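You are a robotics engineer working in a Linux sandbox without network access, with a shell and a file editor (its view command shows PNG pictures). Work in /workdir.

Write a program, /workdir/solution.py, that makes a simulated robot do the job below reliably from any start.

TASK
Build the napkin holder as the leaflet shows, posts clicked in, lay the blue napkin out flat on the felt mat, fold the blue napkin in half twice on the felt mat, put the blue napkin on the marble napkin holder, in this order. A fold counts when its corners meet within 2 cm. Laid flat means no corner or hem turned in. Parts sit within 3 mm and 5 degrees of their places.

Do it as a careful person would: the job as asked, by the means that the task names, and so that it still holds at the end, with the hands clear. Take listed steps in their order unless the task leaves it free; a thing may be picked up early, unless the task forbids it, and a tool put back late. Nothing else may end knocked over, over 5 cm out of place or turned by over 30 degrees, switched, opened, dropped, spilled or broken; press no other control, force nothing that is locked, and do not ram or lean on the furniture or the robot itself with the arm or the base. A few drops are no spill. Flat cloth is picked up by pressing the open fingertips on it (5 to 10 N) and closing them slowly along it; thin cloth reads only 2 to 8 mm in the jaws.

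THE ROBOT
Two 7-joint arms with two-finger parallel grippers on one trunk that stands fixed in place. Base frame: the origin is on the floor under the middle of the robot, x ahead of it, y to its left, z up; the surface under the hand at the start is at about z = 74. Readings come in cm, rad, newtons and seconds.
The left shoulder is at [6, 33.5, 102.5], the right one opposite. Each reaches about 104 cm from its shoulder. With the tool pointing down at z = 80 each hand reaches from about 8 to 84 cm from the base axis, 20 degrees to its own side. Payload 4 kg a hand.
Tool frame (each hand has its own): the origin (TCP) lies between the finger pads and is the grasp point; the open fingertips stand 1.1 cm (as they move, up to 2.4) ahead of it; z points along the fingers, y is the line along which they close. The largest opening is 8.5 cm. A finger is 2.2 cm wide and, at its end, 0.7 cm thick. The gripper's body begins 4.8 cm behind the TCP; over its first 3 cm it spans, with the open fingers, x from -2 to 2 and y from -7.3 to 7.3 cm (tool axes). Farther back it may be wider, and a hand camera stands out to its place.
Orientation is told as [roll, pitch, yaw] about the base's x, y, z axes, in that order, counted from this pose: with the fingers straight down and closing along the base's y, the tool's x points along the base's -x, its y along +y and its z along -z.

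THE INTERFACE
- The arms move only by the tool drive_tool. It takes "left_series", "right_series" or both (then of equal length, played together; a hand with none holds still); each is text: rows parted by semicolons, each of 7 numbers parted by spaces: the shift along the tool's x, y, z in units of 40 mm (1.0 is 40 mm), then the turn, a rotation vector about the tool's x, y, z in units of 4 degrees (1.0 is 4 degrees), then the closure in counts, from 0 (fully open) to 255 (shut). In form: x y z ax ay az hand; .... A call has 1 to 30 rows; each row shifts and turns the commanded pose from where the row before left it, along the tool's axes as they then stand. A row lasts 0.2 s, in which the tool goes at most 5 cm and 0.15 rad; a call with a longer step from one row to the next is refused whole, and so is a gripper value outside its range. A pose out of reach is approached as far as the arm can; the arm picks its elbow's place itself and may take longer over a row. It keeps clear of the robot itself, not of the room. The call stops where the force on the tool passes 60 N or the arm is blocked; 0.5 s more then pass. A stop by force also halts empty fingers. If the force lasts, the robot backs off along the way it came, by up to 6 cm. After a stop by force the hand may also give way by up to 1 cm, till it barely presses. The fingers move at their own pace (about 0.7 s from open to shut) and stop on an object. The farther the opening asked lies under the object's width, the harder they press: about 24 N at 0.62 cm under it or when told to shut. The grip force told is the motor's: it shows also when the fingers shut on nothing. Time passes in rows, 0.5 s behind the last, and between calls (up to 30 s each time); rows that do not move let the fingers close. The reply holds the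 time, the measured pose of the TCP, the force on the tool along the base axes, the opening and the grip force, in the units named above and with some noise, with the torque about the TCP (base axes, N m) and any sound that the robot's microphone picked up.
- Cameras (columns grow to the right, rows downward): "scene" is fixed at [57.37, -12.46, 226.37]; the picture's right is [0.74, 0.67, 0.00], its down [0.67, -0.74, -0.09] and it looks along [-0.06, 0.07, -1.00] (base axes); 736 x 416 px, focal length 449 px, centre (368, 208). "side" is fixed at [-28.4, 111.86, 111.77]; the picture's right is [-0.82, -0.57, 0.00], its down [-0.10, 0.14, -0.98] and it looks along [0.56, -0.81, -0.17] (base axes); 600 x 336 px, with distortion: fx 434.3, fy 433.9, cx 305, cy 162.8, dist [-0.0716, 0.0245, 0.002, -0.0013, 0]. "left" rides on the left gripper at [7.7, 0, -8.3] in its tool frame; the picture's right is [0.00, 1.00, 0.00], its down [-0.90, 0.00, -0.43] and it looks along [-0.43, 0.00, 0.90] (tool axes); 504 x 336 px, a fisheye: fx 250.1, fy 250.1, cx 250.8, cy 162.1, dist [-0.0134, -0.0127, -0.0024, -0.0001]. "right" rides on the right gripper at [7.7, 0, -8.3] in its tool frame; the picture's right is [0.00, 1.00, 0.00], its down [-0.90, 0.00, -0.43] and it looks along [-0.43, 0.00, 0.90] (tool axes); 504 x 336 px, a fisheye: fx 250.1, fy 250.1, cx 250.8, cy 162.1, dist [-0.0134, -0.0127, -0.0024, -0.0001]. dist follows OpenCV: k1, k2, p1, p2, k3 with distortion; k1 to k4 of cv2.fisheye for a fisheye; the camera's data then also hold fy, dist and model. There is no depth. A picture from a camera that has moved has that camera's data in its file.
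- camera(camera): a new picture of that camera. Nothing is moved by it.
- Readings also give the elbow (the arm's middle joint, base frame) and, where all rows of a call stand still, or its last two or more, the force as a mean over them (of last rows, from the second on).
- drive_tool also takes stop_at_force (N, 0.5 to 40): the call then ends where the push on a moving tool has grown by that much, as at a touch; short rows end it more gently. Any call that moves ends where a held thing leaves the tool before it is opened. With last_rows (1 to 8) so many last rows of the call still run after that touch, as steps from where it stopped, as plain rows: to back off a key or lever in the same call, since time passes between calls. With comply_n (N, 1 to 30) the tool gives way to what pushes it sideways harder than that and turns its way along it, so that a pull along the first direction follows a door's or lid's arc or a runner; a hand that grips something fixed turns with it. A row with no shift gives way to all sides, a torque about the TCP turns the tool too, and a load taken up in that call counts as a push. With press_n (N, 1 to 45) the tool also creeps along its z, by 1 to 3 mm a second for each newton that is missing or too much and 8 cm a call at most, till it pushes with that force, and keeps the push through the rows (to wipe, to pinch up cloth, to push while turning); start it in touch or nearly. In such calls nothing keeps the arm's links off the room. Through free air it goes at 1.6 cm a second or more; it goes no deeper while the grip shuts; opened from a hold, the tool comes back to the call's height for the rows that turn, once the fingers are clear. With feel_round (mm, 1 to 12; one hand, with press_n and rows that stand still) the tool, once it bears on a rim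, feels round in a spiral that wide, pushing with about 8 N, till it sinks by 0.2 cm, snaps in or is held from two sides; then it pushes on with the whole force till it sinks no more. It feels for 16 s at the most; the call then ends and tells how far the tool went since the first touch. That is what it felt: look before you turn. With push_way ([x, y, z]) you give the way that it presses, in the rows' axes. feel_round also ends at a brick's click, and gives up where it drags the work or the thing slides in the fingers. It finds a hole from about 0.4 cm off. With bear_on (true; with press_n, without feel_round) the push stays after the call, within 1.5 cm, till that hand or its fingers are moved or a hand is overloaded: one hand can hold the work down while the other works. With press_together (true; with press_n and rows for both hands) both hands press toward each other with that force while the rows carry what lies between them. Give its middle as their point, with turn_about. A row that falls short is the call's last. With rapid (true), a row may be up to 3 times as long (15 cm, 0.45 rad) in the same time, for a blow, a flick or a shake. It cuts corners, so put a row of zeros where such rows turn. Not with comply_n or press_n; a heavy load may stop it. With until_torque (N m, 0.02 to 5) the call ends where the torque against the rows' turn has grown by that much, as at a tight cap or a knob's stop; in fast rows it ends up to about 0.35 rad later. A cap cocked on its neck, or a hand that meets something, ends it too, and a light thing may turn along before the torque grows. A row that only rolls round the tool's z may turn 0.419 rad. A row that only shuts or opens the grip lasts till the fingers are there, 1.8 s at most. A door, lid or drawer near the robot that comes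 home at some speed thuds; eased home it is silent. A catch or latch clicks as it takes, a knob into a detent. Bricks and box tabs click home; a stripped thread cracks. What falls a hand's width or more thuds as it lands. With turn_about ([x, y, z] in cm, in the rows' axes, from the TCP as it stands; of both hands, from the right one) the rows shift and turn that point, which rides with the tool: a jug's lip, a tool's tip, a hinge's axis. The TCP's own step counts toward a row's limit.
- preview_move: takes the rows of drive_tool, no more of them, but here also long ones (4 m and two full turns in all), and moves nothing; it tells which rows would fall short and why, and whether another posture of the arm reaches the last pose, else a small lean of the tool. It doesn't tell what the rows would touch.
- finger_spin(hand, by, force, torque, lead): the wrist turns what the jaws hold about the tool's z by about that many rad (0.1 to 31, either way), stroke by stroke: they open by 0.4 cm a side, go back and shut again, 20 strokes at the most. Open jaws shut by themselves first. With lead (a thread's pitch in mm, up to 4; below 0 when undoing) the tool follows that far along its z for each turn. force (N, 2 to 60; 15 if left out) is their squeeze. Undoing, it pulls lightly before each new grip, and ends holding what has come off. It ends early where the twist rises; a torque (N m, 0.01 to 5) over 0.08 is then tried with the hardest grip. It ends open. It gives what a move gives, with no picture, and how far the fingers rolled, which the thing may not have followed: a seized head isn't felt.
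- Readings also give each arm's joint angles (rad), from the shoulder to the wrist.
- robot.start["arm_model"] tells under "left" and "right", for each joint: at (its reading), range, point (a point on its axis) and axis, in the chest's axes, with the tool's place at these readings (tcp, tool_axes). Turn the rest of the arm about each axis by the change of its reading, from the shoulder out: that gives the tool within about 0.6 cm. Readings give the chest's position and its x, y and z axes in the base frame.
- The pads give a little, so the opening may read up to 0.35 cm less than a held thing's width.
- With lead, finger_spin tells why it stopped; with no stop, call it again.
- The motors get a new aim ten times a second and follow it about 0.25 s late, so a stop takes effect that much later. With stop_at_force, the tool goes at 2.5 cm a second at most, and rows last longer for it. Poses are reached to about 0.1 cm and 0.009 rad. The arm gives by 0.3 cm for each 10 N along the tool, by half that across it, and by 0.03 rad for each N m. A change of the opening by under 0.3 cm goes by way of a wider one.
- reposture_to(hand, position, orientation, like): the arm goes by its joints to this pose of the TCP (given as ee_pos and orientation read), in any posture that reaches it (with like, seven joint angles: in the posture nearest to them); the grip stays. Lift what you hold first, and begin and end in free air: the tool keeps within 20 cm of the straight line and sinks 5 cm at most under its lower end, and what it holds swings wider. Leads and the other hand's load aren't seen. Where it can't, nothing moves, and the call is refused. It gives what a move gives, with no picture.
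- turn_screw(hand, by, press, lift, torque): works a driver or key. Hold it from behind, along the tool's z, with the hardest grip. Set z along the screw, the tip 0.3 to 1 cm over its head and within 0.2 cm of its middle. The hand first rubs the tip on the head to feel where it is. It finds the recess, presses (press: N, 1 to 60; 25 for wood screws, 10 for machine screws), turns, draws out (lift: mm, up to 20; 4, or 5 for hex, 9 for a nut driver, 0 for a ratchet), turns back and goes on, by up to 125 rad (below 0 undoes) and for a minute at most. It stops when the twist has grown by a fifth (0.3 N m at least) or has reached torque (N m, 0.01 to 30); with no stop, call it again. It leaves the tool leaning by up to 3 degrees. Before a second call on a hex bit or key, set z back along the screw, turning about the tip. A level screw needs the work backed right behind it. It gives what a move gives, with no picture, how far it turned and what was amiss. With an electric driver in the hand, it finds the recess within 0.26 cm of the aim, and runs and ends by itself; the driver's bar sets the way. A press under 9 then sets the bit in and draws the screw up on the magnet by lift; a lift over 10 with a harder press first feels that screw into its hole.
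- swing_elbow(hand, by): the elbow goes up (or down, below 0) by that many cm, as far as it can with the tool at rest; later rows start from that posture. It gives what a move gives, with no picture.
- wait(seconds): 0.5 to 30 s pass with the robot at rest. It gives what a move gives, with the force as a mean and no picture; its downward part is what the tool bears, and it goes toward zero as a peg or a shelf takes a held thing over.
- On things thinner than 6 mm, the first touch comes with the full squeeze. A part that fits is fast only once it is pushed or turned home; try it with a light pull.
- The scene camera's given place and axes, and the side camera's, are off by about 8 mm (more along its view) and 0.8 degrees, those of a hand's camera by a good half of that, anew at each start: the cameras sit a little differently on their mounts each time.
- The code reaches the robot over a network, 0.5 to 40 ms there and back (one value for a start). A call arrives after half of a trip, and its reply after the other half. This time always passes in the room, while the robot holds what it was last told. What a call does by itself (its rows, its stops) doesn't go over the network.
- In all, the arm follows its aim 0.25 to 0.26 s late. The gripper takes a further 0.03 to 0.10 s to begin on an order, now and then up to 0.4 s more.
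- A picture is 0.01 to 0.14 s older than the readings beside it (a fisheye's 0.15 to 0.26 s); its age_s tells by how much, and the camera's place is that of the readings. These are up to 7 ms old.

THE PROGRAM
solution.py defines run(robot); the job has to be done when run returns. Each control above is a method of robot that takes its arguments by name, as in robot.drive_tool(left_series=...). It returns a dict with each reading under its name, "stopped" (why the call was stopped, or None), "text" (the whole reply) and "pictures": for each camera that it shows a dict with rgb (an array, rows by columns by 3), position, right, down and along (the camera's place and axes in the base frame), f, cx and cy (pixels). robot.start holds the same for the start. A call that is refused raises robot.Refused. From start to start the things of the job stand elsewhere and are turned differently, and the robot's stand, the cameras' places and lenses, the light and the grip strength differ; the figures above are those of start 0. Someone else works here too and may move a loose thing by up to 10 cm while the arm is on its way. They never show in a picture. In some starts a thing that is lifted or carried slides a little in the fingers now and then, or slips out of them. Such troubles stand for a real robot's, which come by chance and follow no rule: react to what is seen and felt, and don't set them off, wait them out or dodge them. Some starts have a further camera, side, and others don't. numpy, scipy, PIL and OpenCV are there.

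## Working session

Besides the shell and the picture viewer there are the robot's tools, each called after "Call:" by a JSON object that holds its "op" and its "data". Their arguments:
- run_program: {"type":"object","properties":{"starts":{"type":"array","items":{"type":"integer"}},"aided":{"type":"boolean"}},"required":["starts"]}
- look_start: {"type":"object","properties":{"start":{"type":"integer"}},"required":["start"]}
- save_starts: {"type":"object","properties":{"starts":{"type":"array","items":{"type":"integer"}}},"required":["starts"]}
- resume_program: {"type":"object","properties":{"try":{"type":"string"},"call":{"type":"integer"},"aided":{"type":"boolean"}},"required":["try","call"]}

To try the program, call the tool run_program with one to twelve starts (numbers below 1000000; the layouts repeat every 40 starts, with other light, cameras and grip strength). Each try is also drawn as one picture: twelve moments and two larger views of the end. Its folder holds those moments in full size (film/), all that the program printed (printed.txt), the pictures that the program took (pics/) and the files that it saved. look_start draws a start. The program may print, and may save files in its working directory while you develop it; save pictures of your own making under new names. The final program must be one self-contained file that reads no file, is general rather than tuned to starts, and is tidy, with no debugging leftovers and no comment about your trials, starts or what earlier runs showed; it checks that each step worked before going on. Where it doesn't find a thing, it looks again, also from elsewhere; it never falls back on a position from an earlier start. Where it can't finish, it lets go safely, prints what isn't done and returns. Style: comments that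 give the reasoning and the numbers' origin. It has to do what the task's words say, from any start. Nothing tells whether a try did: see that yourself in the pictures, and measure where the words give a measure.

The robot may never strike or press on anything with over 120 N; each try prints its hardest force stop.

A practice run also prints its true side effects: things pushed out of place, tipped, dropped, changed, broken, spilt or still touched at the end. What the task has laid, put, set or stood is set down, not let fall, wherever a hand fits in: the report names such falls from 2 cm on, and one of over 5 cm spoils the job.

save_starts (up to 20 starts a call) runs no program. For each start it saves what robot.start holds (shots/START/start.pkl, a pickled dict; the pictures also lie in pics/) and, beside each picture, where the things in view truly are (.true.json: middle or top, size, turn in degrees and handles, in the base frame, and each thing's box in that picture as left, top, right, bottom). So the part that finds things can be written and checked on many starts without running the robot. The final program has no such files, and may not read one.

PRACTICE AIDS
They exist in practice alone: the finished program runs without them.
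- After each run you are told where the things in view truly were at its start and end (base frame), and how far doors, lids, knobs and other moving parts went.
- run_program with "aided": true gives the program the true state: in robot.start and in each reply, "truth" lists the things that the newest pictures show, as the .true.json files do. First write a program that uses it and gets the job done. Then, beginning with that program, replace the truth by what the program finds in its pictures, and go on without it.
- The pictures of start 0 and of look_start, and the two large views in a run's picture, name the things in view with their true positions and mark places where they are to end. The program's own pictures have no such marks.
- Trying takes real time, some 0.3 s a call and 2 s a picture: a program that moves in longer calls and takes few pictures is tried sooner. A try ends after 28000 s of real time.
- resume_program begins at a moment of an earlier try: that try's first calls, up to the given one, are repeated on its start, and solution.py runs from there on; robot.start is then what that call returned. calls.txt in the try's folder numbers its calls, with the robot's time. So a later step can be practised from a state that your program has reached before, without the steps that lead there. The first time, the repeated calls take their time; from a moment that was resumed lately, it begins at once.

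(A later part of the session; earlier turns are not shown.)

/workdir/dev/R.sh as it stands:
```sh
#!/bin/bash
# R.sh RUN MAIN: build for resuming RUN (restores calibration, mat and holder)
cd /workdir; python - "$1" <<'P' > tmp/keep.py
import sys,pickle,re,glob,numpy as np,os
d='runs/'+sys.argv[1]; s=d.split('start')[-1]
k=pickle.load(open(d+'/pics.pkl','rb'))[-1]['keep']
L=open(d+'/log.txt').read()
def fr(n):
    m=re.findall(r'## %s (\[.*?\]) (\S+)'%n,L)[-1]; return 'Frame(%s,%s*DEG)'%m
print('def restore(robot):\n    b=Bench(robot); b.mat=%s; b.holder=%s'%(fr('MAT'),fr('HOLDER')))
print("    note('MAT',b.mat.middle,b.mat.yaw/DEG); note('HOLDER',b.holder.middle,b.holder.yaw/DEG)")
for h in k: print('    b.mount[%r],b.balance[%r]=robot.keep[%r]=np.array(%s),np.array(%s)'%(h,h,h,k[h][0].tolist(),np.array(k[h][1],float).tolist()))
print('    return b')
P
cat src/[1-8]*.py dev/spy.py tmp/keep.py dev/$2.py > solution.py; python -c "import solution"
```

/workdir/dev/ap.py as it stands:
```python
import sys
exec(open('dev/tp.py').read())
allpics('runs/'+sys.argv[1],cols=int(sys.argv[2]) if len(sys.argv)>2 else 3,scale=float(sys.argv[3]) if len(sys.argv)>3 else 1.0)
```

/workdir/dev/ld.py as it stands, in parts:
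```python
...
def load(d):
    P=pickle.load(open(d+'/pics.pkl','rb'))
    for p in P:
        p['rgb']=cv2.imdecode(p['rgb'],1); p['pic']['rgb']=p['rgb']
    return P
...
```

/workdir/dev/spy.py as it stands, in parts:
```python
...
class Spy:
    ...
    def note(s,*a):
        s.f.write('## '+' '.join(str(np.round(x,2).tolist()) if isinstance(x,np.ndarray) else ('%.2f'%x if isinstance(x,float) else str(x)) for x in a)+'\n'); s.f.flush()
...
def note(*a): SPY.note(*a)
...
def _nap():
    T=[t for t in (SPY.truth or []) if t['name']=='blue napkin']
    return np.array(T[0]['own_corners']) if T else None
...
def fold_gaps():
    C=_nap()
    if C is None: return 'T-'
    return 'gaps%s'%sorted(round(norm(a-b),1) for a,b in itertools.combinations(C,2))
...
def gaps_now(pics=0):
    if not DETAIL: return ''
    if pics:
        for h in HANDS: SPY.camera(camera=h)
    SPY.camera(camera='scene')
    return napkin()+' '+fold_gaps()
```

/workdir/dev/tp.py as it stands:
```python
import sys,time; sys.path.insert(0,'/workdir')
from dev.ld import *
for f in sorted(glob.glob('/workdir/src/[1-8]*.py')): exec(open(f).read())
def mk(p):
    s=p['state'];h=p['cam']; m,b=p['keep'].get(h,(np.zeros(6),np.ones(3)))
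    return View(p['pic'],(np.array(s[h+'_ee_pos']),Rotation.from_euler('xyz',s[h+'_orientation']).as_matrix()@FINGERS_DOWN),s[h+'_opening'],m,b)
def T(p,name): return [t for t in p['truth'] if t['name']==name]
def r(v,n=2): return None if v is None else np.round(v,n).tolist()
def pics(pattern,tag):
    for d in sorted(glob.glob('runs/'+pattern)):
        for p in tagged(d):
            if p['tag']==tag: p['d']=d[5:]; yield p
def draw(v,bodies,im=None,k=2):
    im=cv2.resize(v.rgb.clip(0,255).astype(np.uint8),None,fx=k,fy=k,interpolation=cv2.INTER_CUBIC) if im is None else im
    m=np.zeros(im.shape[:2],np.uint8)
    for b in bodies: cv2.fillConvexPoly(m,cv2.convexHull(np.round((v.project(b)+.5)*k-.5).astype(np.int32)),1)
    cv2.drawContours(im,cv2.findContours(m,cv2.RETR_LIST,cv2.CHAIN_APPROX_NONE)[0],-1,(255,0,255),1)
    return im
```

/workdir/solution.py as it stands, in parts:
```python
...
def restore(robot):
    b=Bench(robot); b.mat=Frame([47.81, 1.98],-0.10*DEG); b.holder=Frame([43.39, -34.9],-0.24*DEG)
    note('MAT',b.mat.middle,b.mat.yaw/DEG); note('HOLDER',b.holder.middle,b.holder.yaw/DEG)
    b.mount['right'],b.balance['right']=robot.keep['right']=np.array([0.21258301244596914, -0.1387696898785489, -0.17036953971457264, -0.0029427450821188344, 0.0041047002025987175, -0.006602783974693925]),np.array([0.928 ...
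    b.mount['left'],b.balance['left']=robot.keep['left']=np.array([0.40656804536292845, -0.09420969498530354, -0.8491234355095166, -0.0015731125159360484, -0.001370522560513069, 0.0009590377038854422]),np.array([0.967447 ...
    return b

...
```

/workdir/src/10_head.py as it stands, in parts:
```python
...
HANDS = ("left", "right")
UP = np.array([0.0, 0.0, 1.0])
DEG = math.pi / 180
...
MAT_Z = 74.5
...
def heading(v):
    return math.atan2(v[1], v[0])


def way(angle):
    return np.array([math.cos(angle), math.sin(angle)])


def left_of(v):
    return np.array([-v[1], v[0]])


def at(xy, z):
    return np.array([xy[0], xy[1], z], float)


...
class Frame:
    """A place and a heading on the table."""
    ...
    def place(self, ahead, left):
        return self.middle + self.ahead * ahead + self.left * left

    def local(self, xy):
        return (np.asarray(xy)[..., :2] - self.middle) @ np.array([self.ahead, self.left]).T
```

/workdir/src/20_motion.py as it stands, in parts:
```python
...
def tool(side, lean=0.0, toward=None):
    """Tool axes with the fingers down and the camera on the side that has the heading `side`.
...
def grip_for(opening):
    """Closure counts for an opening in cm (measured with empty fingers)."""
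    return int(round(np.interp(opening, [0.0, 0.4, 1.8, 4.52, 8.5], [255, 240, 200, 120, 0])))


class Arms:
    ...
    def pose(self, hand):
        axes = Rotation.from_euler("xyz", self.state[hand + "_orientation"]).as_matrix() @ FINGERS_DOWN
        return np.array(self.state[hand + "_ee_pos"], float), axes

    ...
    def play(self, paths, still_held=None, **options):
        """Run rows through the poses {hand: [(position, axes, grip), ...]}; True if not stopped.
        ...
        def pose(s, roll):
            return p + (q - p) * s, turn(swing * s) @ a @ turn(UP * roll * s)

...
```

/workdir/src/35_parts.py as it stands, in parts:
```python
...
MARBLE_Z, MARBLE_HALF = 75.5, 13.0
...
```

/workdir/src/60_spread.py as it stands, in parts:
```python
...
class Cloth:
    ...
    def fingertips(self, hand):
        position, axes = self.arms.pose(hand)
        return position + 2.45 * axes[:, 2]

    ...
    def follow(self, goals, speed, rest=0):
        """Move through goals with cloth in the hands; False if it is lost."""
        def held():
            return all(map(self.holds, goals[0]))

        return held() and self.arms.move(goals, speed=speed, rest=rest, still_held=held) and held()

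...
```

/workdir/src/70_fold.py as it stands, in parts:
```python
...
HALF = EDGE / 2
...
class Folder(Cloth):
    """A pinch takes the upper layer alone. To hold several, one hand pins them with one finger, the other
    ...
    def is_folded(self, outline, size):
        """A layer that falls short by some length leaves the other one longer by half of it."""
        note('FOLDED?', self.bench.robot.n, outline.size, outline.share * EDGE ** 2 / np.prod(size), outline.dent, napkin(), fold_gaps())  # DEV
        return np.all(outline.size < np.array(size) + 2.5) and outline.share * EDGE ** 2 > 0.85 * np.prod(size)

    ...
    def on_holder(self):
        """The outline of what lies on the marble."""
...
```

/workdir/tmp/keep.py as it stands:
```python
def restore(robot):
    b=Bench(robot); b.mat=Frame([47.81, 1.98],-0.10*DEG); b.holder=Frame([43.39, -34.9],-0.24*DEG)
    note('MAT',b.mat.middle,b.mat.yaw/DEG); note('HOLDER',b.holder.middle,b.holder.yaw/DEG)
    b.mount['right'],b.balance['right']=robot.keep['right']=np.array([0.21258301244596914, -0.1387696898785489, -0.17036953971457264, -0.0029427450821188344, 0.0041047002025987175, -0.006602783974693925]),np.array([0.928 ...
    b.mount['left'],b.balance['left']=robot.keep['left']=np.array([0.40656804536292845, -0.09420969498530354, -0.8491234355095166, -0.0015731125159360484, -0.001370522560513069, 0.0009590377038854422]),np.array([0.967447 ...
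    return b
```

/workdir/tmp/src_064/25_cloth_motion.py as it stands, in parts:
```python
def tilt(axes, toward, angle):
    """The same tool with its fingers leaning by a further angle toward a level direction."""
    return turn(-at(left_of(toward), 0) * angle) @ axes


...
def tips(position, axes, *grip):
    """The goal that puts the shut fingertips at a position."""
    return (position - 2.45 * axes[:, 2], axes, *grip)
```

```bash
cd /workdir; sed -n '50,56p' runs/067_start3/calls.txt | cut -c1-100; tail -n 3 runs/067_start3/calls.txt | cut -c1-100; cat > dev/m9.py <<'E'

DETAIL=1
def main(robot):
    b=restore(robot); f=Folder(b); f.side['right']=0.0; arms=b.arms; holder=b.holder
    note('START',gaps_now(0))
    t=f.fingertips('right'); L=at(holder.left,0); ax=tool(0)
    f.follow([{'right':tips(t+L*s+UP*z,ax)} for s,z in ((1,3),(4,8),(8,13),(10,18),(10,25))],10,rest=2)
    note('HANG',f.fingertips('right'),gaps_now(1))
    ax=tool(holder.yaw+math.pi/2)
    f.follow([{'right':tips(at(holder.place(-11,15),100.5),ax)},{'right':tips(at(holder.place(-11,0),100.5),ax)}],15,rest=3)
    note('OVER',f.fingertips('right'),gaps_now(1))
    f.follow([{'right':tips(at(holder.place(a,0),MARBLE_Z+z),ax)} for a,z in ((-12,16.5),(-9,12),(-5,8))],8,rest=1)
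    note('HALF',f.fingertips('right'),gaps_now(1))
    f.follow([{'right':tips(at(holder.place(a,0),MARBLE_Z+z),tilt(ax,-holder.ahead,l*DEG))} for a,z,l in ((-1,4,5),(2.85,1.0,15))],8,rest=2)
    note('DOWN3',f.fingertips('right'),gaps_now(1))
    position, axes = arms.aim["right"]
    arms.play({"right": [(position + at(holder.ahead * right, up), axes, grip_for(opening)) for right, up, opening in
                             ((0.3, 0.2, 1.2), (0.7, 0.6, 1.8), (1.2, 1.5, 2.0), (2.0, 2.8, 2.0), (3.0, 4.0, 2.0),
                              (4.2, 5.0, 2.0), (5.5, 6.0, 2.0), (6.5, 7.5, 2.0))]}, lambda: True)
    del f.side['right']
    f.is_folded(f.on_holder(),(HALF,HALF))
E
dev/R.sh 067_start3 m9
```

```text
50 64.2 s drive_tool
51 64.9 s drive_tool
52 66.8 s drive_tool
53 67.6 s drive_tool
54 68.6 s drive_tool
55 69.7 s drive_tool
56 71.0 s drive_tool
424 642.1 s drive_tool
425 643.1 s wait
426 643.1 s camera
```

Call:
{"op": "resume_program", "data": {"try": "067_start3", "call": 416, "aided": true}}

```text
start 3: the program ran to its end; ended at 650 s after 22 calls; force stops 0; side effects: none; picture: runs/068_start3/film.png
truly, at the start (base frame, cm): brass rail middle [42.4, 4.8, 75.0], turned 21.0 degrees; brass rail middle [46.8, -6.3, 75.0], turned 9.0 degrees; brass post middle [65.0, -24.4, 78.3], turned 93.0 degrees; brass post middle [65.2, -29.9, 78.3], turned 93.0 degrees; brass post middle [65.4, -35.4, 78.3], turned 93.0 degrees; brass post middle [65.7, -40.9, 78.3], turned 93.0 degrees; blue napkin middle [44.2, 38.3, 76.4], its own corners [[38.2, 38.1, 74.5], [45.7, 27.9, 74.2], [41.2, 33.4, 80.0], [39.7, 52.3, 74.1]], 17% lying open; felt mat top [47.8, 2.0, 74.5], turned -90.0 degrees; marble napkin holder top [43.5, -35.0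, 75.5], turned -90.0 degrees; napkin holder middle [43.5, -35.0, 75.4], turned -90.0 degrees; post block middle [65.3, -32.6, 74.8], turned 3.0 degrees; napkin holder leaflet middle [79.1, -31.0, 87.3], turned -90.0 degrees
truly, at the end (base frame, cm): brass rail middle [43.4, -23.3, 82.3], turned 0.0 degrees; brass rail middle [43.6, -46.7, 82.3], turned 0.0 degrees; brass post middle [31.8, -23.3, 79.5], turned 28.0 degrees; brass post middle [55.2, -23.3, 79.5], turned 93.0 degrees; brass post middle [55.2, -46.7, 79.5], turned 93.0 degrees; blue napkin middle [42.2, -35.7, 76.5], its own corners [[35.8, -43.7, 76.0], [37.7, -43.3, 76.0], [34.0, -44.5, 76.7], [33.7, -43.4, 75.9]], 24% lying open; felt mat top [47.8, 2.0, 74.5], turned -90.0 degrees; marble napkin holder top [43.5, -35.0, 75.5], turned -90.0 degrees; napkin holder middle [43.5, -35.0, 75.4], turned -90.0 degrees; post block middle [65.1, -32.7, 74.8], turned 3.0 degrees; napkin holder leaflet middle [79.1, -31.0, 87.3], turned -90.0 degrees; brass band middle [46.0, 74.0, 74.6], turned -90.0 degrees
```

```bash
cd /workdir; grep -v LOOK runs/068_start3/log.txt | grep -v 'pic#' | cut -c1-260; python dev/ap.py 068_start3 4 0.8
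```

```text
## MAT [47.81, 1.98] -0.10
## HOLDER [43.35, -35.01] 0.13
## START T[[43.3, 21.7, 74.7], [43.2, 21.2, 74.6], [42.7, 20.4, 75.6], [43.6, 21.6, 75.3]] 0.2 gaps[0.5, 0.7, 0.9, 1.4, 1.5, 1.7]
2 630.7 (19) drive  | R [52.63, 19.14, 94.34] [-0.1, 0.1, -180.0] F[0.5, 0.5, -0.3] o0.30/8 e-4,116 q0.2,-0.2,1.9,-0.8 right hand out of reach, approached as far as the arm can: row 12 (row 12: joint 4 at its end (1 is at the shoulder); short by 0.8 cm and 0.0
## HANG [52.63, 19.14, 91.89] T[[44.4, 18.5, 77.8], [44.8, 18.0, 77.8], [46.1, 22.9, 79.4], [46.4, 21.2, 77.9]] 0.07 gaps[0.6, 2.3, 3.4, 3.6, 5.0, 5.3]
6 636.5 (45) drive  | R [32.47, -35.4, 102.91] [-0.1, 0.0, -89.8] F[-0.4, 0.5, 0.3] o0.30/8 e-34,144 q0.3,0.0,1.2,1.6 
## OVER [32.47, -35.4, 100.46] T[[33.7, -43.5, 86.3], [34.3, -42.9, 86.3], [28.5, -42.1, 88.1], [30.3, -41.8, 86.6]] 0.07 gaps[0.8, 2.4, 3.8, 4.2, 5.7, 6.1]
10 640.1 (62) drive  | R [38.44, -34.83, 85.96] [-0.1, 0.0, -89.8] F[0.1, 0.4, 0.7] o0.30/8 e-31,142 q0.3,-0.2,0.6,1.8 
## HALF [38.44, -34.83, 83.51] T[[35.5, -43.7, 76.3], [37.3, -43.0, 76.4], [30.8, -44.3, 75.7], [32.9, -43.1, 75.7]] 0.13 gaps[1.9, 2.4, 2.7, 4.5, 4.8, 6.7]
14 642.7 (76) drive  | R [46.92, -34.75, 79.02] [-15.0, 0.0, -89.9] F[-0.2, -0.1, 0.4] o0.30/8 e-29,133 q0.3,-0.2,1.0,1.8 
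## DOWN3 [46.29, -34.75, 76.65] T[[35.9, -43.8, 76.0], [37.7, -43.2, 76.1], [34.2, -44.3, 76.8], [33.9, -43.4, 76.0]] 0.19 gaps[1.2, 1.9, 1.9, 2.0, 3.7, 3.8]
18 645.1 (85) drive  | R [53.44, -34.83, 86.44] [-14.9, 0.0, -90.0] F[-0.4, -0.1, 1.3] o2.07/0 e-30,133 q0.3,-0.2,1.3,1.8 
19 646.0 (85) drive  | R [53.38, -34.82, 92.01] [-14.8, 0.0, -90.0] F[1.0, -0.9, 0.5] o2.07/0 e-30,135 q0.3,-0.2,1.4,1.8 
20 648.9 (87) drive  | R [36.6, -35.06, 95.98] [0.0, 20.2, -179.9] F[0.3, 0.4, 0.7] o8.51/0 e-36,144 q0.4,0.1,0.6,0.0 
21 649.9 (87) wait {'seconds': 0.5} | L [38.06, 44.02, 106.17] [0.0, 0.3, 180.0] F[0.6, -0.5, -0.1] o8.51/0 e33,144 q0.5,-0.0,1.3,0.4 | R [36.6, -35.06, 95.95] [0.0, 20.0, -179.8] F[-0.1, 0.0, 0.8] o8.51/0 e-35,144 q0.4,0.1,0.6,0.0 
## PUT [-1.18, -0.62] -2.84
## FOLDED? 22 [18.51, 18.72] 0.95 1.31 T[[35.8, -43.7, 76.0], [37.7, -43.3, 76.0], [34.0, -44.5, 76.7], [33.7, -43.4, 75.9]] 0.24 gaps[1.4, 1.9, 2.1, 2.1, 4.0, 4.0]
```

View /workdir/tmp/a.png

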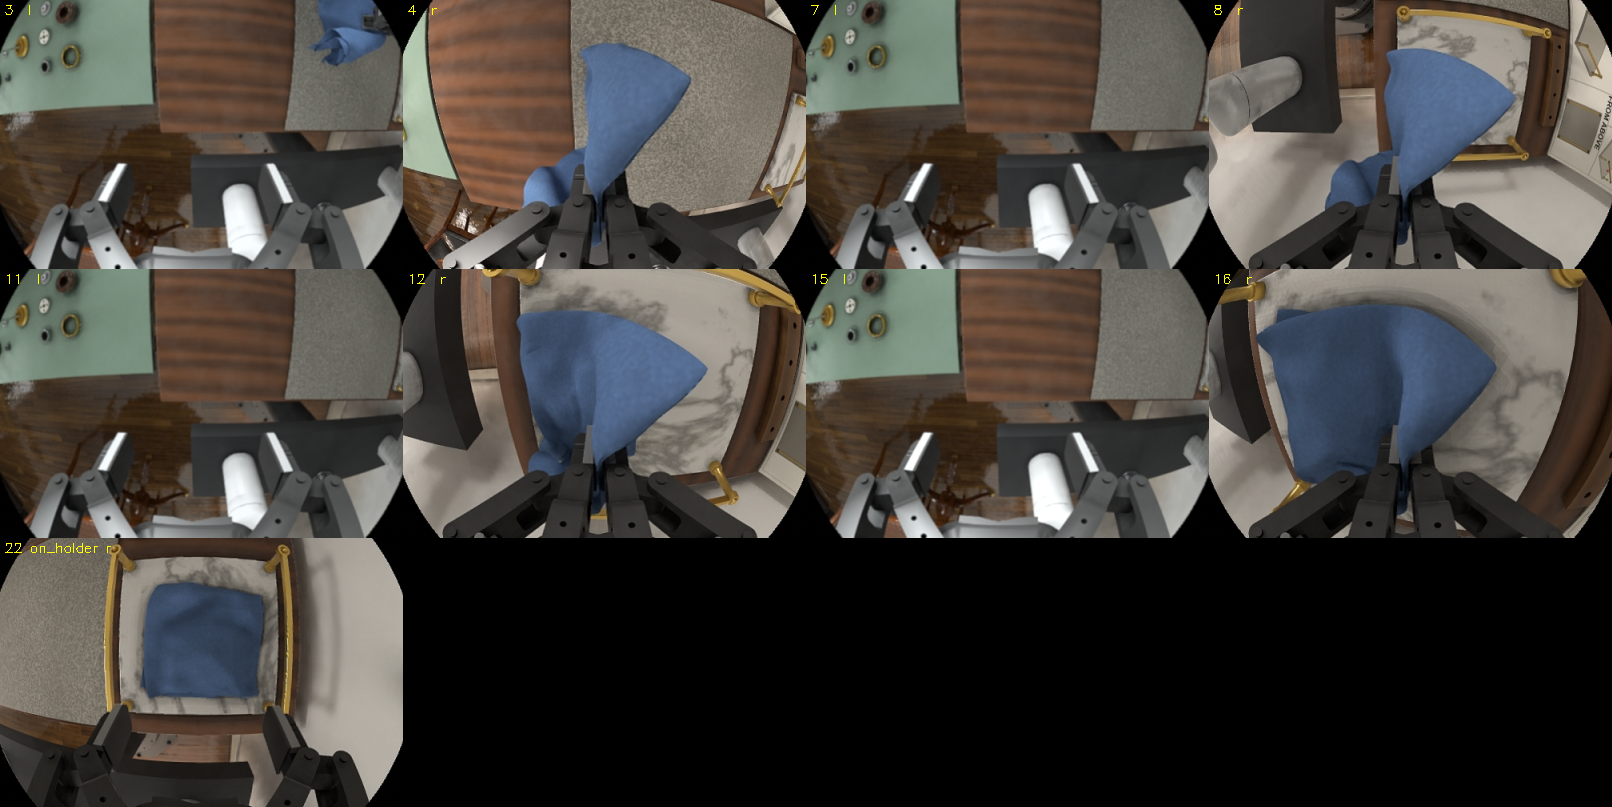

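```bash
cd /workdir; cat > dev/m9.py <<'E'

DETAIL=1
def main(robot):
    b=restore(robot); f=Folder(b); f.side['right']=0.0; arms=b.arms; holder=b.holder
    note('START',f.fingertips('right'),gaps_now(0))
    t=f.fingertips('right'); L=at(holder.left,0); ax=arms.aim['right'][1]
    for s in (0.8,1.6,2.4,3.2,4.0):
        f.follow([{'right':tips(t+L*s-UP*0.3,ax)}],4,rest=1)
        note('BACK',f.fingertips('right'),gaps_now(s>3))
    for s in (3.0,2.0):
        f.follow([{'right':tips(t+L*s-UP*0.3,ax)}],4,rest=1)
        note('FORE',f.fingertips('right'),gaps_now(0))
E
dev/R.sh 067_start3 m9
```

```text
(no output)
```

Call:
{"op": "resume_program", "data": {"try": "067_start3", "call": 418, "aided": true}}

```text
start 3: the program ran to its end; ended at 646 s after 19 calls; force stops 0; side effects: nh napkin is still touched; picture: runs/069_start3/film.png
truly, at the start (base frame, cm): brass rail middle [42.4, 4.8, 75.0], turned 21.0 degrees; brass rail middle [46.8, -6.3, 75.0], turned 9.0 degrees; brass post middle [65.0, -24.4, 78.3], turned 93.0 degrees; brass post middle [65.2, -29.9, 78.3], turned 93.0 degrees; brass post middle [65.4, -35.4, 78.3], turned 93.0 degrees; brass post middle [65.7, -40.9, 78.3], turned 93.0 degrees; blue napkin middle [44.2, 38.3, 76.4], its own corners [[38.2, 38.1, 74.5], [45.7, 27.9, 74.2], [41.2, 33.4, 80.0], [39.7, 52.3, 74.1]], 17% lying open; felt mat top [47.8, 2.0, 74.5], turned -90.0 degrees; marble napkin holder top [43.5, -35.0, 75.5], turned -90.0 degrees; napkin holder middle [43.5, -35.0, 75.4], turned -90.0 degrees; post block middle [65.3, -32.6, 74.8], turned 3.0 degrees; napkin holder leaflet middle [79.1, -31.0, 87.3], turned -90.0 degrees
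truly, at the end (base frame, cm): brass rail middle [43.4, -23.3, 82.3], turned 0.0 degrees; brass rail middle [43.6, -46.7, 82.3], turned 0.0 degrees; brass post middle [31.8, -23.3, 79.5], turned 28.0 degrees; brass post middle [55.2, -23.3, 79.5], turned 93.0 degrees; brass post middle [55.2, -46.7, 79.5], turned 93.0 degrees; blue napkin middle [42.6, -30.6, 76.6], its own corners [[34.2, -21.7, 75.9], [34.3, -21.7, 75.8], [33.4, -24.3, 76.4], [34.6, -22.3, 76.7]], 22% lying open; felt mat top [47.8, 2.0, 74.5], turned -90.0 degrees; marble napkin holder top [43.5, -35.0, 75.5], turned -90.0 degrees; napkin holder middle [43.5, -35.0, 75.4], turned -90.0 degrees; post block middle [65.1, -32.7, 74.8], turned 3.0 degrees; napkin holder leaflet middle [79.1, -31.0, 87.3], turned -90.0 degrees; brass band middle [46.0, 74.0, 74.6], turned -90.0 degrees
```

```bash
cd /workdir; grep -v LOOK runs/069_start3/log.txt | grep -v 'pic#' | cut -c1-260; python dev/ap.py 069_start3 4 0.8
```

```text
## MAT [47.81, 1.98] -0.10
## HOLDER [43.35, -35.01] 0.13
## START [43.25, -37.97, 76.66] T[[34.4, -23.7, 75.9], [34.5, -23.7, 75.8], [33.6, -26.3, 76.4], [34.7, -24.4, 76.7]] 0.21 gaps[0.1, 1.1, 1.2, 2.2, 2.8, 2.8]
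2 639.6 (6) drive  | R [43.32, -37.69, 78.74] [-14.5, -0.2, 179.6] F[0.5, 0.4, 0.0] o0.28/8 e-42,137 q-0.0,-0.4,0.6,0.7 
## BACK [43.32, -37.08, 76.37] T[[34.2, -23.2, 75.9], [34.3, -23.2, 75.8], [33.4, -25.7, 76.4], [34.6, -23.8, 76.7]] 0.21 gaps[0.1, 1.1, 1.1, 2.3, 2.7, 2.7]
4 640.5 (11) drive  | R [43.32, -36.9, 78.74] [-14.5, -0.2, 179.6] F[0.0, 0.7, 0.0] o0.28/8 e-41,137 q-0.0,-0.4,0.6,0.6 
## BACK [43.32, -36.29, 76.37] T[[34.1, -22.5, 75.9], [34.2, -22.6, 75.8], [33.3, -25.1, 76.4], [34.5, -23.2, 76.7]] 0.21 gaps[0.2, 1.1, 1.1, 2.3, 2.7, 2.8]
6 641.5 (16) drive  | R [43.32, -36.24, 78.74] [-14.5, -0.2, 179.6] F[0.6, -0.4, 0.4] o0.28/8 e-41,137 q-0.0,-0.4,0.6,0.6 
## BACK [43.32, -35.63, 76.37] T[[34.0, -21.9, 75.9], [34.1, -21.9, 75.8], [33.2, -24.5, 76.4], [34.4, -22.5, 76.7]] 0.21 gaps[0.1, 1.1, 1.1, 2.4, 2.8, 2.8]
8 642.4 (22) drive  | R [43.3, -35.39, 78.75] [-14.5, -0.2, 179.6] F[0.0, -0.1, 0.5] o0.28/8 e-40,137 q-0.0,-0.4,0.6,0.6 
## BACK [43.3, -34.78, 76.38] T[[34.0, -21.1, 75.9], [34.1, -21.1, 75.8], [33.2, -23.7, 76.4], [34.4, -21.7, 76.7]] 0.21 gaps[0.1, 1.1, 1.1, 2.4, 2.8, 2.8]
12 643.4 (29) drive  | R [43.26, -34.51, 78.7] [-14.5, -0.2, 179.6] F[-0.8, 0.1, -0.5] o0.28/8 e-40,137 q-0.0,-0.4,0.6,0.6 
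## BACK [43.26, -33.9, 76.33] T[[34.0, -20.1, 75.4], [34.1, -20.2, 75.3], [33.2, -22.7, 76.4], [34.3, -20.7, 76.2]] 0.21 gaps[0.2, 1.0, 1.0, 2.3, 2.9, 2.9]
16 644.6 (38) drive  | R [43.27, -35.48, 78.72] [-14.5, -0.2, 179.6] F[0.9, 1.1, -0.4] o0.28/8 e-40,137 q-0.0,-0.4,0.6,0.6 
## FORE [43.27, -34.87, 76.35] T[[34.1, -20.7, 75.9], [34.2, -20.7, 75.8], [33.4, -23.3, 76.4], [34.5, -21.3, 76.6]] 0.21 gaps[0.1, 1.0, 1.0, 2.3, 2.7, 2.8]
18 645.8 (44) drive  | R [43.27, -36.54, 78.74] [-14.5, -0.2, 179.5] F[-0.5, 1.0, -0.9] o0.28/8 e-41,137 q-0.0,-0.4,0.6,0.6 
## FORE [43.27, -35.93, 76.37] T[[34.2, -21.7, 75.9], [34.3, -21.7, 75.8], [33.4, -24.3, 76.4], [34.6, -22.3, 76.7]] 0.22 gaps[0.1, 1.1, 1.1, 2.4, 2.8, 2.8]
```

```bash
cd /workdir; cat > dev/m9.py <<'E'

DETAIL=1
def rel(f,tag):
    SPY.camera(camera='scene'); C=_nap(); p,ax=f.arms.pose('right'); t=f.fingertips('right')
    fr=Frame(t,heading(ax[:,0])); D=np.c_[fr.local(C),C[:,2]-t[2]][[1,0,3,2]]
    note(tag,f.bench.holder.local(t),t[2],'L1..4',np.round(D,1).tolist(),fold_gaps())
def main(robot):
    b=restore(robot); f=Folder(b); f.side['right']=0.0; arms=b.arms; holder=b.holder
    rel(f,'START'); a0,l0=holder.local(f.fingertips('right'))
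    def go(tag,stops,speed=9):
        f.follow([{'right':tips(at(holder.place(a,l),z),tilt(tool(holder.yaw+y*DEG),-left_of(way(holder.yaw+y*DEG)),lean*DEG))} for a,l,z,y,lean in stops],speed,rest=1); rel(f,tag)
    M=MAT_Z
    if V==1:
        go('LEAN',[(a0,l0-1,M+1,0,20),(a0*0.9,l0-3,M+1.2,-8,20)])
        go('DRAG',[(a0*0.45,(l0+25)/2,M+1.2,-20,20),(0,27,M+1.2,-24,20),(0,22,M+1.2,-14,20)])
        go('RISE',[(0,15,84.6,-6,20)])
        go('RAIL',[(0,9,84.6,-3,20)])
        go('SINK',[(0,5,81,-2,20),(0,2,78,-1,20)])
        go('DOWN',[(0,-2.85,MARBLE_Z+1,0,20)])
    if V==2:
        go('HANG',[(a0-1,l0+1,M+4,0,0),(a0-3,l0+2,M+9,0,0),(a0-6,l0,M+14,0,0),(0,24,M+17,0,0)])
        go('AT',[(0,15,92,0,10)])
        go('COMB',[(0,9,88,0,15),(0,6,85,0,15)])
        go('SINK',[(0,4,81,0,15),(0,2,78,0,15)])
        go('DOWN',[(0,-2.85,MARBLE_Z+1,0,15)])
    if V==3:
        go('HANG',[(a0-1,l0+1,M+4,0,0),(a0-3,l0+2,M+9,0,0),(a0-6,l0,M+14,0,0),(0,24,M+25,0,0)])
        go('AT',[(10,10,100,-45,0),(19,0,100,-90,0),(19,0,91.5,-90,0)],15)
        go('TOUCH',[(11,0,87.5,-90,0)])
        go('SINK',[(4,0,83,-90,10)])
        go('DOWN',[(-3.5,0,MARBLE_Z+1,-90,15)])
    for h in HANDS[1:]: SPY.camera(camera=h)
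E
(echo "V=1"; cat dev/m9.py) > dev/m10.py; dev/R.sh 067_start3 m10
```

```text
(no output)
```

Call:
{"op": "resume_program", "data": {"try": "067_start3", "call": 416, "aided": true}}

```text
start 3: the program ran to its end; ended at 640 s after 14 calls; force stops 0; side effects: nh napkin is still touched; picture: runs/070_start3/film.png
truly, at the start (base frame, cm): brass rail middle [42.4, 4.8, 75.0], turned 21.0 degrees; brass rail middle [46.8, -6.3, 75.0], turned 9.0 degrees; brass post middle [65.0, -24.4, 78.3], turned 93.0 degrees; brass post middle [65.2, -29.9, 78.3], turned 93.0 degrees; brass post middle [65.4, -35.4, 78.3], turned 93.0 degrees; brass post middle [65.7, -40.9, 78.3], turned 93.0 degrees; blue napkin middle [44.2, 38.3, 76.4], its own corners [[38.2, 38.1, 74.5], [45.7, 27.9, 74.2], [41.2, 33.4, 80.0], [39.7, 52.3, 74.1]], 17% lying open; felt mat top [47.8, 2.0, 74.5], turned -90.0 degrees; marble napkin holder top [43.5, -35.0, 75.5], turned -90.0 degrees; napkin holder middle [43.5, -35.0, 75.4], turned -90.0 degrees; post block middle [65.3, -32.6, 74.8], turned 3.0 degrees; napkin holder leaflet middle [79.1, -31.0, 87.3], turned -90.0 degrees
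truly, at the end (base frame, cm): brass rail middle [43.4, -23.3, 82.3], turned 0.0 degrees; brass rail middle [43.6, -46.7, 82.3], turned 0.0 degrees; brass post middle [31.8, -23.3, 79.5], turned 28.0 degrees; brass post middle [55.2, -23.3, 79.5], turned 93.0 degrees; brass post middle [55.2, -46.7, 79.5], turned 93.0 degrees; blue napkin middle [42.7, -32.3, 76.5], its own corners [[34.2, -23.7, 75.9], [34.4, -23.8, 75.8], [33.4, -26.2, 76.5], [34.7, -24.2, 76.6]], 20% lying open; felt mat top [47.8, 2.0, 74.5], turned -90.0 degrees; marble napkin holder top [43.5, -35.0, 75.5], turned -90.0 degrees; napkin holder middle [43.5, -35.0, 75.4], turned -90.0 degrees; post block middle [65.1, -32.7, 74.8], turned 3.0 degrees; napkin holder leaflet middle [79.1, -31.0, 87.3], turned -90.0 degrees; brass band middle [46.0, 74.0, 74.6], turned -90.0 degrees
```

```bash
cd /workdir; (echo "V=2"; cat dev/m9.py) > dev/m10.py; dev/R.sh 067_start3 m10
```

```text
(no output)
```

Call:
{"op": "resume_program", "data": {"try": "067_start3", "call": 416, "aided": true}}

```text
start 3: the program ran to its end; ended at 641 s after 12 calls; force stops 0; side effects: nh napkin is still touched; picture: runs/071_start3/film.png
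truly, at the start (base frame, cm): brass rail middle [42.4, 4.8, 75.0], turned 21.0 degrees; brass rail middle [46.8, -6.3, 75.0], turned 9.0 degrees; brass post middle [65.0, -24.4, 78.3], turned 93.0 degrees; brass post middle [65.2, -29.9, 78.3], turned 93.0 degrees; brass post middle [65.4, -35.4, 78.3], turned 93.0 degrees; brass post middle [65.7, -40.9, 78.3], turned 93.0 degrees; blue napkin middle [44.2, 38.3, 76.4], its own corners [[38.2, 38.1, 74.5], [45.7, 27.9, 74.2], [41.2, 33.4, 80.0], [39.7, 52.3, 74.1]], 17% lying open; felt mat top [47.8, 2.0, 74.5], turned -90.0 degrees; marble napkin holder top [43.5, -35.0, 75.5], turned -90.0 degrees; napkin holder middle [43.5, -35.0, 75.4], turned -90.0 degrees; post block middle [65.3, -32.6, 74.8], turned 3.0 degrees; napkin holder leaflet middle [79.1, -31.0, 87.3], turned -90.0 degrees
truly, at the end (base frame, cm): brass rail middle [43.4, -25.8, 82.3], turned 0.0 degrees; brass rail middle [43.4, -49.1, 82.3], turned 0.0 degrees; brass post middle [55.2, -25.8, 79.5], turned 92.0 degrees; brass post middle [55.1, -49.2, 79.5], turned 93.0 degrees; blue napkin middle [42.9, -31.5, 76.6], its own corners [[34.2, -23.2, 75.9], [34.8, -23.2, 75.8], [33.2, -26.1, 76.4], [34.7, -23.8, 76.7]], 20% lying open; felt mat top [47.8, 2.0, 74.5], turned -90.0 degrees; marble napkin holder top [43.5, -37.5, 75.5], turned -90.0 degrees; napkin holder middle [43.5, -37.5, 75.4], turned -90.0 degrees; post block middle [65.1, -32.7, 74.8], turned 3.0 degrees; napkin holder leaflet middle [79.1, -31.0, 87.3], turned -90.0 degrees; brass band middle [46.0, 74.0, 74.6], turned -90.0 degrees
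```

```bash
cd /workdir; for r in 070 071; do grep -E '##|leant|reach|stopped' runs/${r}_start3/log.txt | cut -c1-230|tail -n +3; done
```

```text
## START [9.81, 44.28] 74.79 L1..4 [[-9.9, 11.9, -0.2], [-9.8, 12.4, -0.1], [-9.5, 12.3, 0.5], [-10.4, 11.1, 0.8]] gaps[0.5, 0.7, 0.9, 1.4, 1.5, 1.7]
## LEAN [8.53, 41.47] 75.56 L1..4 [[-9.6, 13.1, -1.0], [-9.5, 13.7, -1.0], [-9.0, 13.0, -0.1], [-9.9, 11.6, -0.4]] gaps[0.6, 1.1, 1.2, 1.6, 1.7, 2.2]
## DRAG [-0.08, 21.8] 75.69 L1..4 [[-9.1, 13.6, -1.1], [-8.9, 14.0, -1.1], [-8.6, 13.3, -0.1], [-9.6, 11.8, -0.5]] gaps[0.5, 1.1, 1.3, 1.8, 1.9, 2.4]
## RISE [-0.03, 14.9] 84.50 L1..4 [[-9.5, 6.6, -9.9], [-9.3, 7.0, -9.9], [-9.1, 6.7, -9.4], [-10.2, 4.7, -9.8]] gaps[0.4, 0.6, 0.7, 2.0, 2.3, 2.5]
## RAIL [0.09, 8.89] 84.44 L1..4 [[-9.0, 7.4, -9.8], [-8.9, 7.9, -9.8], [-8.7, 8.0, -9.4], [-9.8, 6.1, -9.0]] gaps[0.5, 0.5, 0.8, 1.8, 2.2, 2.3]
## SINK [-0.07, 1.92] 77.84 L1..4 [[-8.6, 13.3, -3.4], [-8.8, 13.5, -3.2], [-8.5, 13.4, -2.2], [-9.6, 11.4, -1.3]] gaps[0.3, 1.0, 1.2, 2.5, 3.0, 3.0]
## DOWN [0.01, -2.85] 76.37 L1..4 [[-9.0, 14.0, -0.6], [-9.2, 14.1, -0.5], [-8.7, 13.6, 0.2], [-10.0, 11.6, 0.1]] gaps[0.2, 0.9, 1.0, 2.4, 2.7, 2.7]
## START [9.81, 44.28] 74.79 L1..4 [[-9.9, 11.9, -0.2], [-9.8, 12.4, -0.1], [-9.5, 12.3, 0.5], [-10.4, 11.1, 0.8]] gaps[0.5, 0.7, 0.9, 1.4, 1.5, 1.7]
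## HANG [-0.23, 24.11] 91.27 L1..4 [[-7.7, -0.9, -14.1], [-8.3, -0.3, -14.2], [-6.1, 2.5, -14.0], [-6.3, 4.1, -12.4]] gaps[0.9, 2.3, 3.6, 3.8, 5.2, 5.5]
## AT [0.02, 15.03] 91.97 L1..4 [[-7.1, -0.8, -14.4], [-7.5, 0.1, -14.5], [-5.9, 1.6, -14.2], [-6.3, 3.3, -12.8]] gaps[1.0, 2.2, 2.2, 2.7, 3.8, 4.5]
## COMB [0.09, 5.98] 85.05 L1..4 [[-8.3, 7.0, -9.4], [-9.0, 8.2, -9.3], [-8.3, 9.4, -8.3], [-9.3, 10.3, -5.8]] gaps[1.4, 1.7, 2.6, 2.8, 4.1, 5.0]
## SINK [0.06, 2.1] 77.95 L1..4 [[-8.3, 13.3, -3.3], [-8.9, 13.4, -3.3], [-8.5, 13.1, -2.4], [-10.0, 10.9, -1.4]] gaps[0.6, 0.9, 1.0, 2.8, 3.3, 3.5]
## DOWN [0.33, -2.13] 76.64 L1..4 [[-8.8, 14.0, -0.8], [-9.4, 14.0, -0.7], [-8.9, 13.4, 0.1], [-10.4, 11.1, -0.2]] gaps[0.6, 1.1, 1.1, 2.8, 3.1, 3.4]
```

```bash
cd /workdir; grep -v 'pic#' runs/071_start3/log.txt | cut -c1-200 | grep -v '##'; python - <<'E'
import pickle
for r in ('070','071'):
    P=pickle.load(open('runs/%s_start3/pics.pkl'%r,'rb'))
    print(r,[(p['n'],[t.get('top') for t in p['truth'] if t['name']=='marble napkin holder']) for p in P])
E
```

```text
2 632.7 (20) drive  | R [43.07, -10.89, 93.72] [0.2, -0.1, -180.0] F[0.5, 0.5, -0.2] o0.30/8 e-23,141 q0.2,-0.1,1.0,-0.4 
4 634.5 (27) drive  | R [43.34, -19.56, 94.38] [9.8, -0.1, -180.0] F[0.1, 0.0, 0.2] o0.30/8 e-23,141 q0.3,0.0,1.1,-0.4 
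6 636.6 (37) drive  | R [43.43, -28.4, 87.42] [15.0, -0.2, -179.8] F[0.8, -0.4, -0.3] o0.30/8 e-23,140 q0.4,0.1,0.8,-0.3 
8 638.6 (49) drive  | R [43.41, -32.28, 80.32] [15.0, -0.2, -179.7] F[0.9, -1.0, -0.4] o0.30/8 e-22,137 q0.4,0.1,0.6,-0.3 
10 640.5 (61) drive  | R [43.66, -36.55, 79.02] [13.9, 0.4, -179.5] F[-0.2, 13.7, -1.3] o0.30/22 e-25,137 q0.3,0.1,0.5,-0.2 
070 [(1, [[43.5, -35.0, 75.5]]), (3, [[43.5, -35.0, 75.5]]), (5, [[43.5, -35.0, 75.5]]), (7, [[43.5, -35.0, 75.5]]), (9, [[43.5, -35.0, 75.5]]), (11, [[43.5, -35.0, 75.5]]), (13, [[43.5, -35.0, 75.5]]), (14, [[43.5, -35.0, 75.5]])]
071 [(1, [[43.5, -35.0, 75.5]]), (3, [[43.5, -35.0, 75.5]]), (5, [[43.5, -35.0, 75.5]]), (7, [[43.5, -35.0, 75.5]]), (9, [[43.5, -35.0, 75.5]]), (11, [[43.5, -37.5, 75.5]]), (12, [[43.5, -37.5, 75.5]])]
```

```bash
cd /workdir; python - <<'E'
s=open('dev/m9.py').read()
s=s.replace("    for h in HANDS[1:]","""    if V==4:
        go('HANG',[(a0-1,l0+1,M+4,0,0),(a0-3,l0+2,M+9,0,0),(a0-6,l0,M+14,0,0),(0,24,M+25,0,0)])
        go('AT',[(-12,12,100,45,-10),(-22,0.9,100,90,-25),(-22,0.9,86.5,90,-25)],15)
        go('COMB',[(-13,0.9,86.5,90,-10)],7)
        go('COMB',[(-8,0.9,86,90,0)],7)
        go('SINK',[(-2,0.9,82,90,0)],7)
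        go('DOWN',[(3.8,0.9,MARBLE_Z+1,90,0)],7)
    for h in HANDS[1:]""")
s=s.replace("; rel(f,tag)\n","; rel(f,tag); SPY.camera(camera='right')\n")
open('dev/m9.py','w').write(s)
E
(echo "V=4"; cat dev/m9.py) > dev/m10.py; dev/R.sh 067_start3 m10
```

```text
(no output)
```

Call:
{"op": "resume_program", "data": {"try": "067_start3", "call": 416, "aided": true}}

```text
start 3: the program ran to its end; ended at 645 s after 20 calls; force stops 0; side effects: nh napkin is still touched; picture: runs/072_start3/film.png
truly, at the start (base frame, cm): brass rail middle [42.4, 4.8, 75.0], turned 21.0 degrees; brass rail middle [46.8, -6.3, 75.0], turned 9.0 degrees; brass post middle [65.0, -24.4, 78.3], turned 93.0 degrees; brass post middle [65.2, -29.9, 78.3], turned 93.0 degrees; brass post middle [65.4, -35.4, 78.3], turned 93.0 degrees; brass post middle [65.7, -40.9, 78.3], turned 93.0 degrees; blue napkin middle [44.2, 38.3, 76.4], its own corners [[38.2, 38.1, 74.5], [45.7, 27.9, 74.2], [41.2, 33.4, 80.0], [39.7, 52.3, 74.1]], 17% lying open; felt mat top [47.8, 2.0, 74.5], turned -90.0 degrees; marble napkin holder top [43.5, -35.0, 75.5], turned -90.0 degrees; napkin holder middle [43.5, -35.0, 75.4], turned -90.0 degrees; post block middle [65.3, -32.6, 74.8], turned 3.0 degrees; napkin holder leaflet middle [79.1, -31.0, 87.3], turned -90.0 degrees
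truly, at the end (base frame, cm): brass rail middle [43.4, -23.3, 82.3], turned 0.0 degrees; brass rail middle [43.6, -46.7, 82.3], turned 0.0 degrees; brass post middle [31.8, -23.3, 79.5], turned 28.0 degrees; brass post middle [55.2, -23.3, 79.5], turned 93.0 degrees; brass post middle [55.2, -46.7, 79.5], turned 93.0 degrees; blue napkin middle [41.7, -34.5, 76.5], its own corners [[32.8, -42.8, 76.0], [33.1, -42.5, 75.9], [35.4, -44.0, 76.4], [33.3, -42.3, 76.7]], 20% lying open; felt mat top [47.8, 2.0, 74.5], turned -90.0 degrees; marble napkin holder top [43.5, -35.0, 75.5], turned -90.0 degrees; napkin holder middle [43.5, -35.0, 75.4], turned -90.0 degrees; post block middle [65.1, -32.7, 74.8], turned 3.0 degrees; napkin holder leaflet middle [79.1, -31.0, 87.3], turned -90.0 degrees; brass band middle [46.0, 74.0, 74.6], turned -90.0 degrees
```

```bash
cd /workdir; for r in 072; do grep -v 'pic#' runs/${r}_start3/log.txt | cut -c1-230|tail -n +3; done; python dev/ap.py 072_start3 4 0.8
```

```text
## START [9.81, 44.28] 74.79 L1..4 [[-9.9, 11.9, -0.2], [-9.8, 12.4, -0.1], [-9.5, 12.3, 0.5], [-10.4, 11.1, 0.8]] gaps[0.5, 0.7, 0.9, 1.4, 1.5, 1.7]
2 632.9 (24) drive  | R [43.13, -10.93, 101.79] [0.2, 0.0, -180.0] F[0.5, 0.5, -0.4] o0.30/8 e-25,142 q0.3,-0.1,1.3,-0.5 
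## HANG [-0.17, 24.07] 99.34 L1..4 [[-7.8, -0.9, -14.1], [-8.3, -0.3, -14.1], [-6.1, 2.5, -13.9], [-6.3, 4.1, -12.3]] gaps[0.8, 2.3, 3.6, 3.8, 5.2, 5.5]
5 637.1 (45) drive  | R [22.17, -34.2, 88.63] [-25.2, 0.1, -90.2] F[-0.2, 0.0, -0.4] o0.30/8 e-30,143 q0.4,-0.1,1.0,1.7 
## AT [-22.22, 0.87] 86.41 L1..4 [[-5.7, -2.2, -14.8], [-6.3, -2.3, -14.7], [-6.6, 1.0, -13.8], [-6.8, 3.8, -11.9]] gaps[0.6, 3.4, 3.4, 3.5, 6.7, 6.8]
8 639.1 (55) drive  | R [30.65, -34.0, 88.98] [-10.2, -0.1, -89.7] F[-0.5, 0.8, -0.2] o0.30/8 e-31,143 q0.4,-0.1,0.9,1.7 
## COMB [-13.13, 1.03] 86.57 L1..4 [[-8.6, 1.6, -12.5], [-9.1, 2.0, -12.5], [-8.8, 2.8, -11.8], [-9.6, 2.1, -10.7]] gaps[0.6, 1.1, 1.4, 1.5, 1.9, 2.1]
11 640.7 (65) drive  | R [35.26, -34.05, 88.39] [-0.3, 0.2, -89.8] F[0.3, -0.1, 0.5] o0.30/8 e-31,143 q0.4,-0.1,0.7,1.8 
## COMB [-8.1, 0.99] 85.94 L1..4 [[-8.8, 6.4, -11.7], [-9.1, 6.6, -11.8], [-8.6, 6.9, -11.0], [-10.1, 5.2, -9.8]] gaps[0.4, 0.9, 1.0, 2.6, 2.6, 2.6]
14 642.7 (75) drive  | R [41.14, -34.11, 84.28] [-0.3, 0.1, -89.8] F[-1.0, -0.8, -1.0] o0.30/8 e-30,141 q0.3,-0.2,0.6,1.9 
## SINK [-2.22, 0.91] 81.83 L1..4 [[-8.6, 10.5, -6.0], [-9.0, 10.8, -5.9], [-8.4, 10.5, -5.2], [-10.1, 8.4, -5.5]] gaps[0.5, 0.8, 1.0, 2.6, 2.7, 2.7]
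17 644.6 (86) drive  | R [47.07, -34.01, 78.67] [-0.3, 0.1, -89.7] F[0.8, -0.8, -0.1] o0.30/8 e-29,136 q0.3,-0.3,0.6,1.9 
## DOWN [3.71, 1.0] 76.22 L1..4 [[-8.4, 14.0, -0.3], [-8.7, 14.3, -0.2], [-8.2, 13.8, 0.5], [-9.9, 11.7, 0.2]] gaps[0.4, 0.8, 1.0, 2.7, 2.8, 2.9]
```

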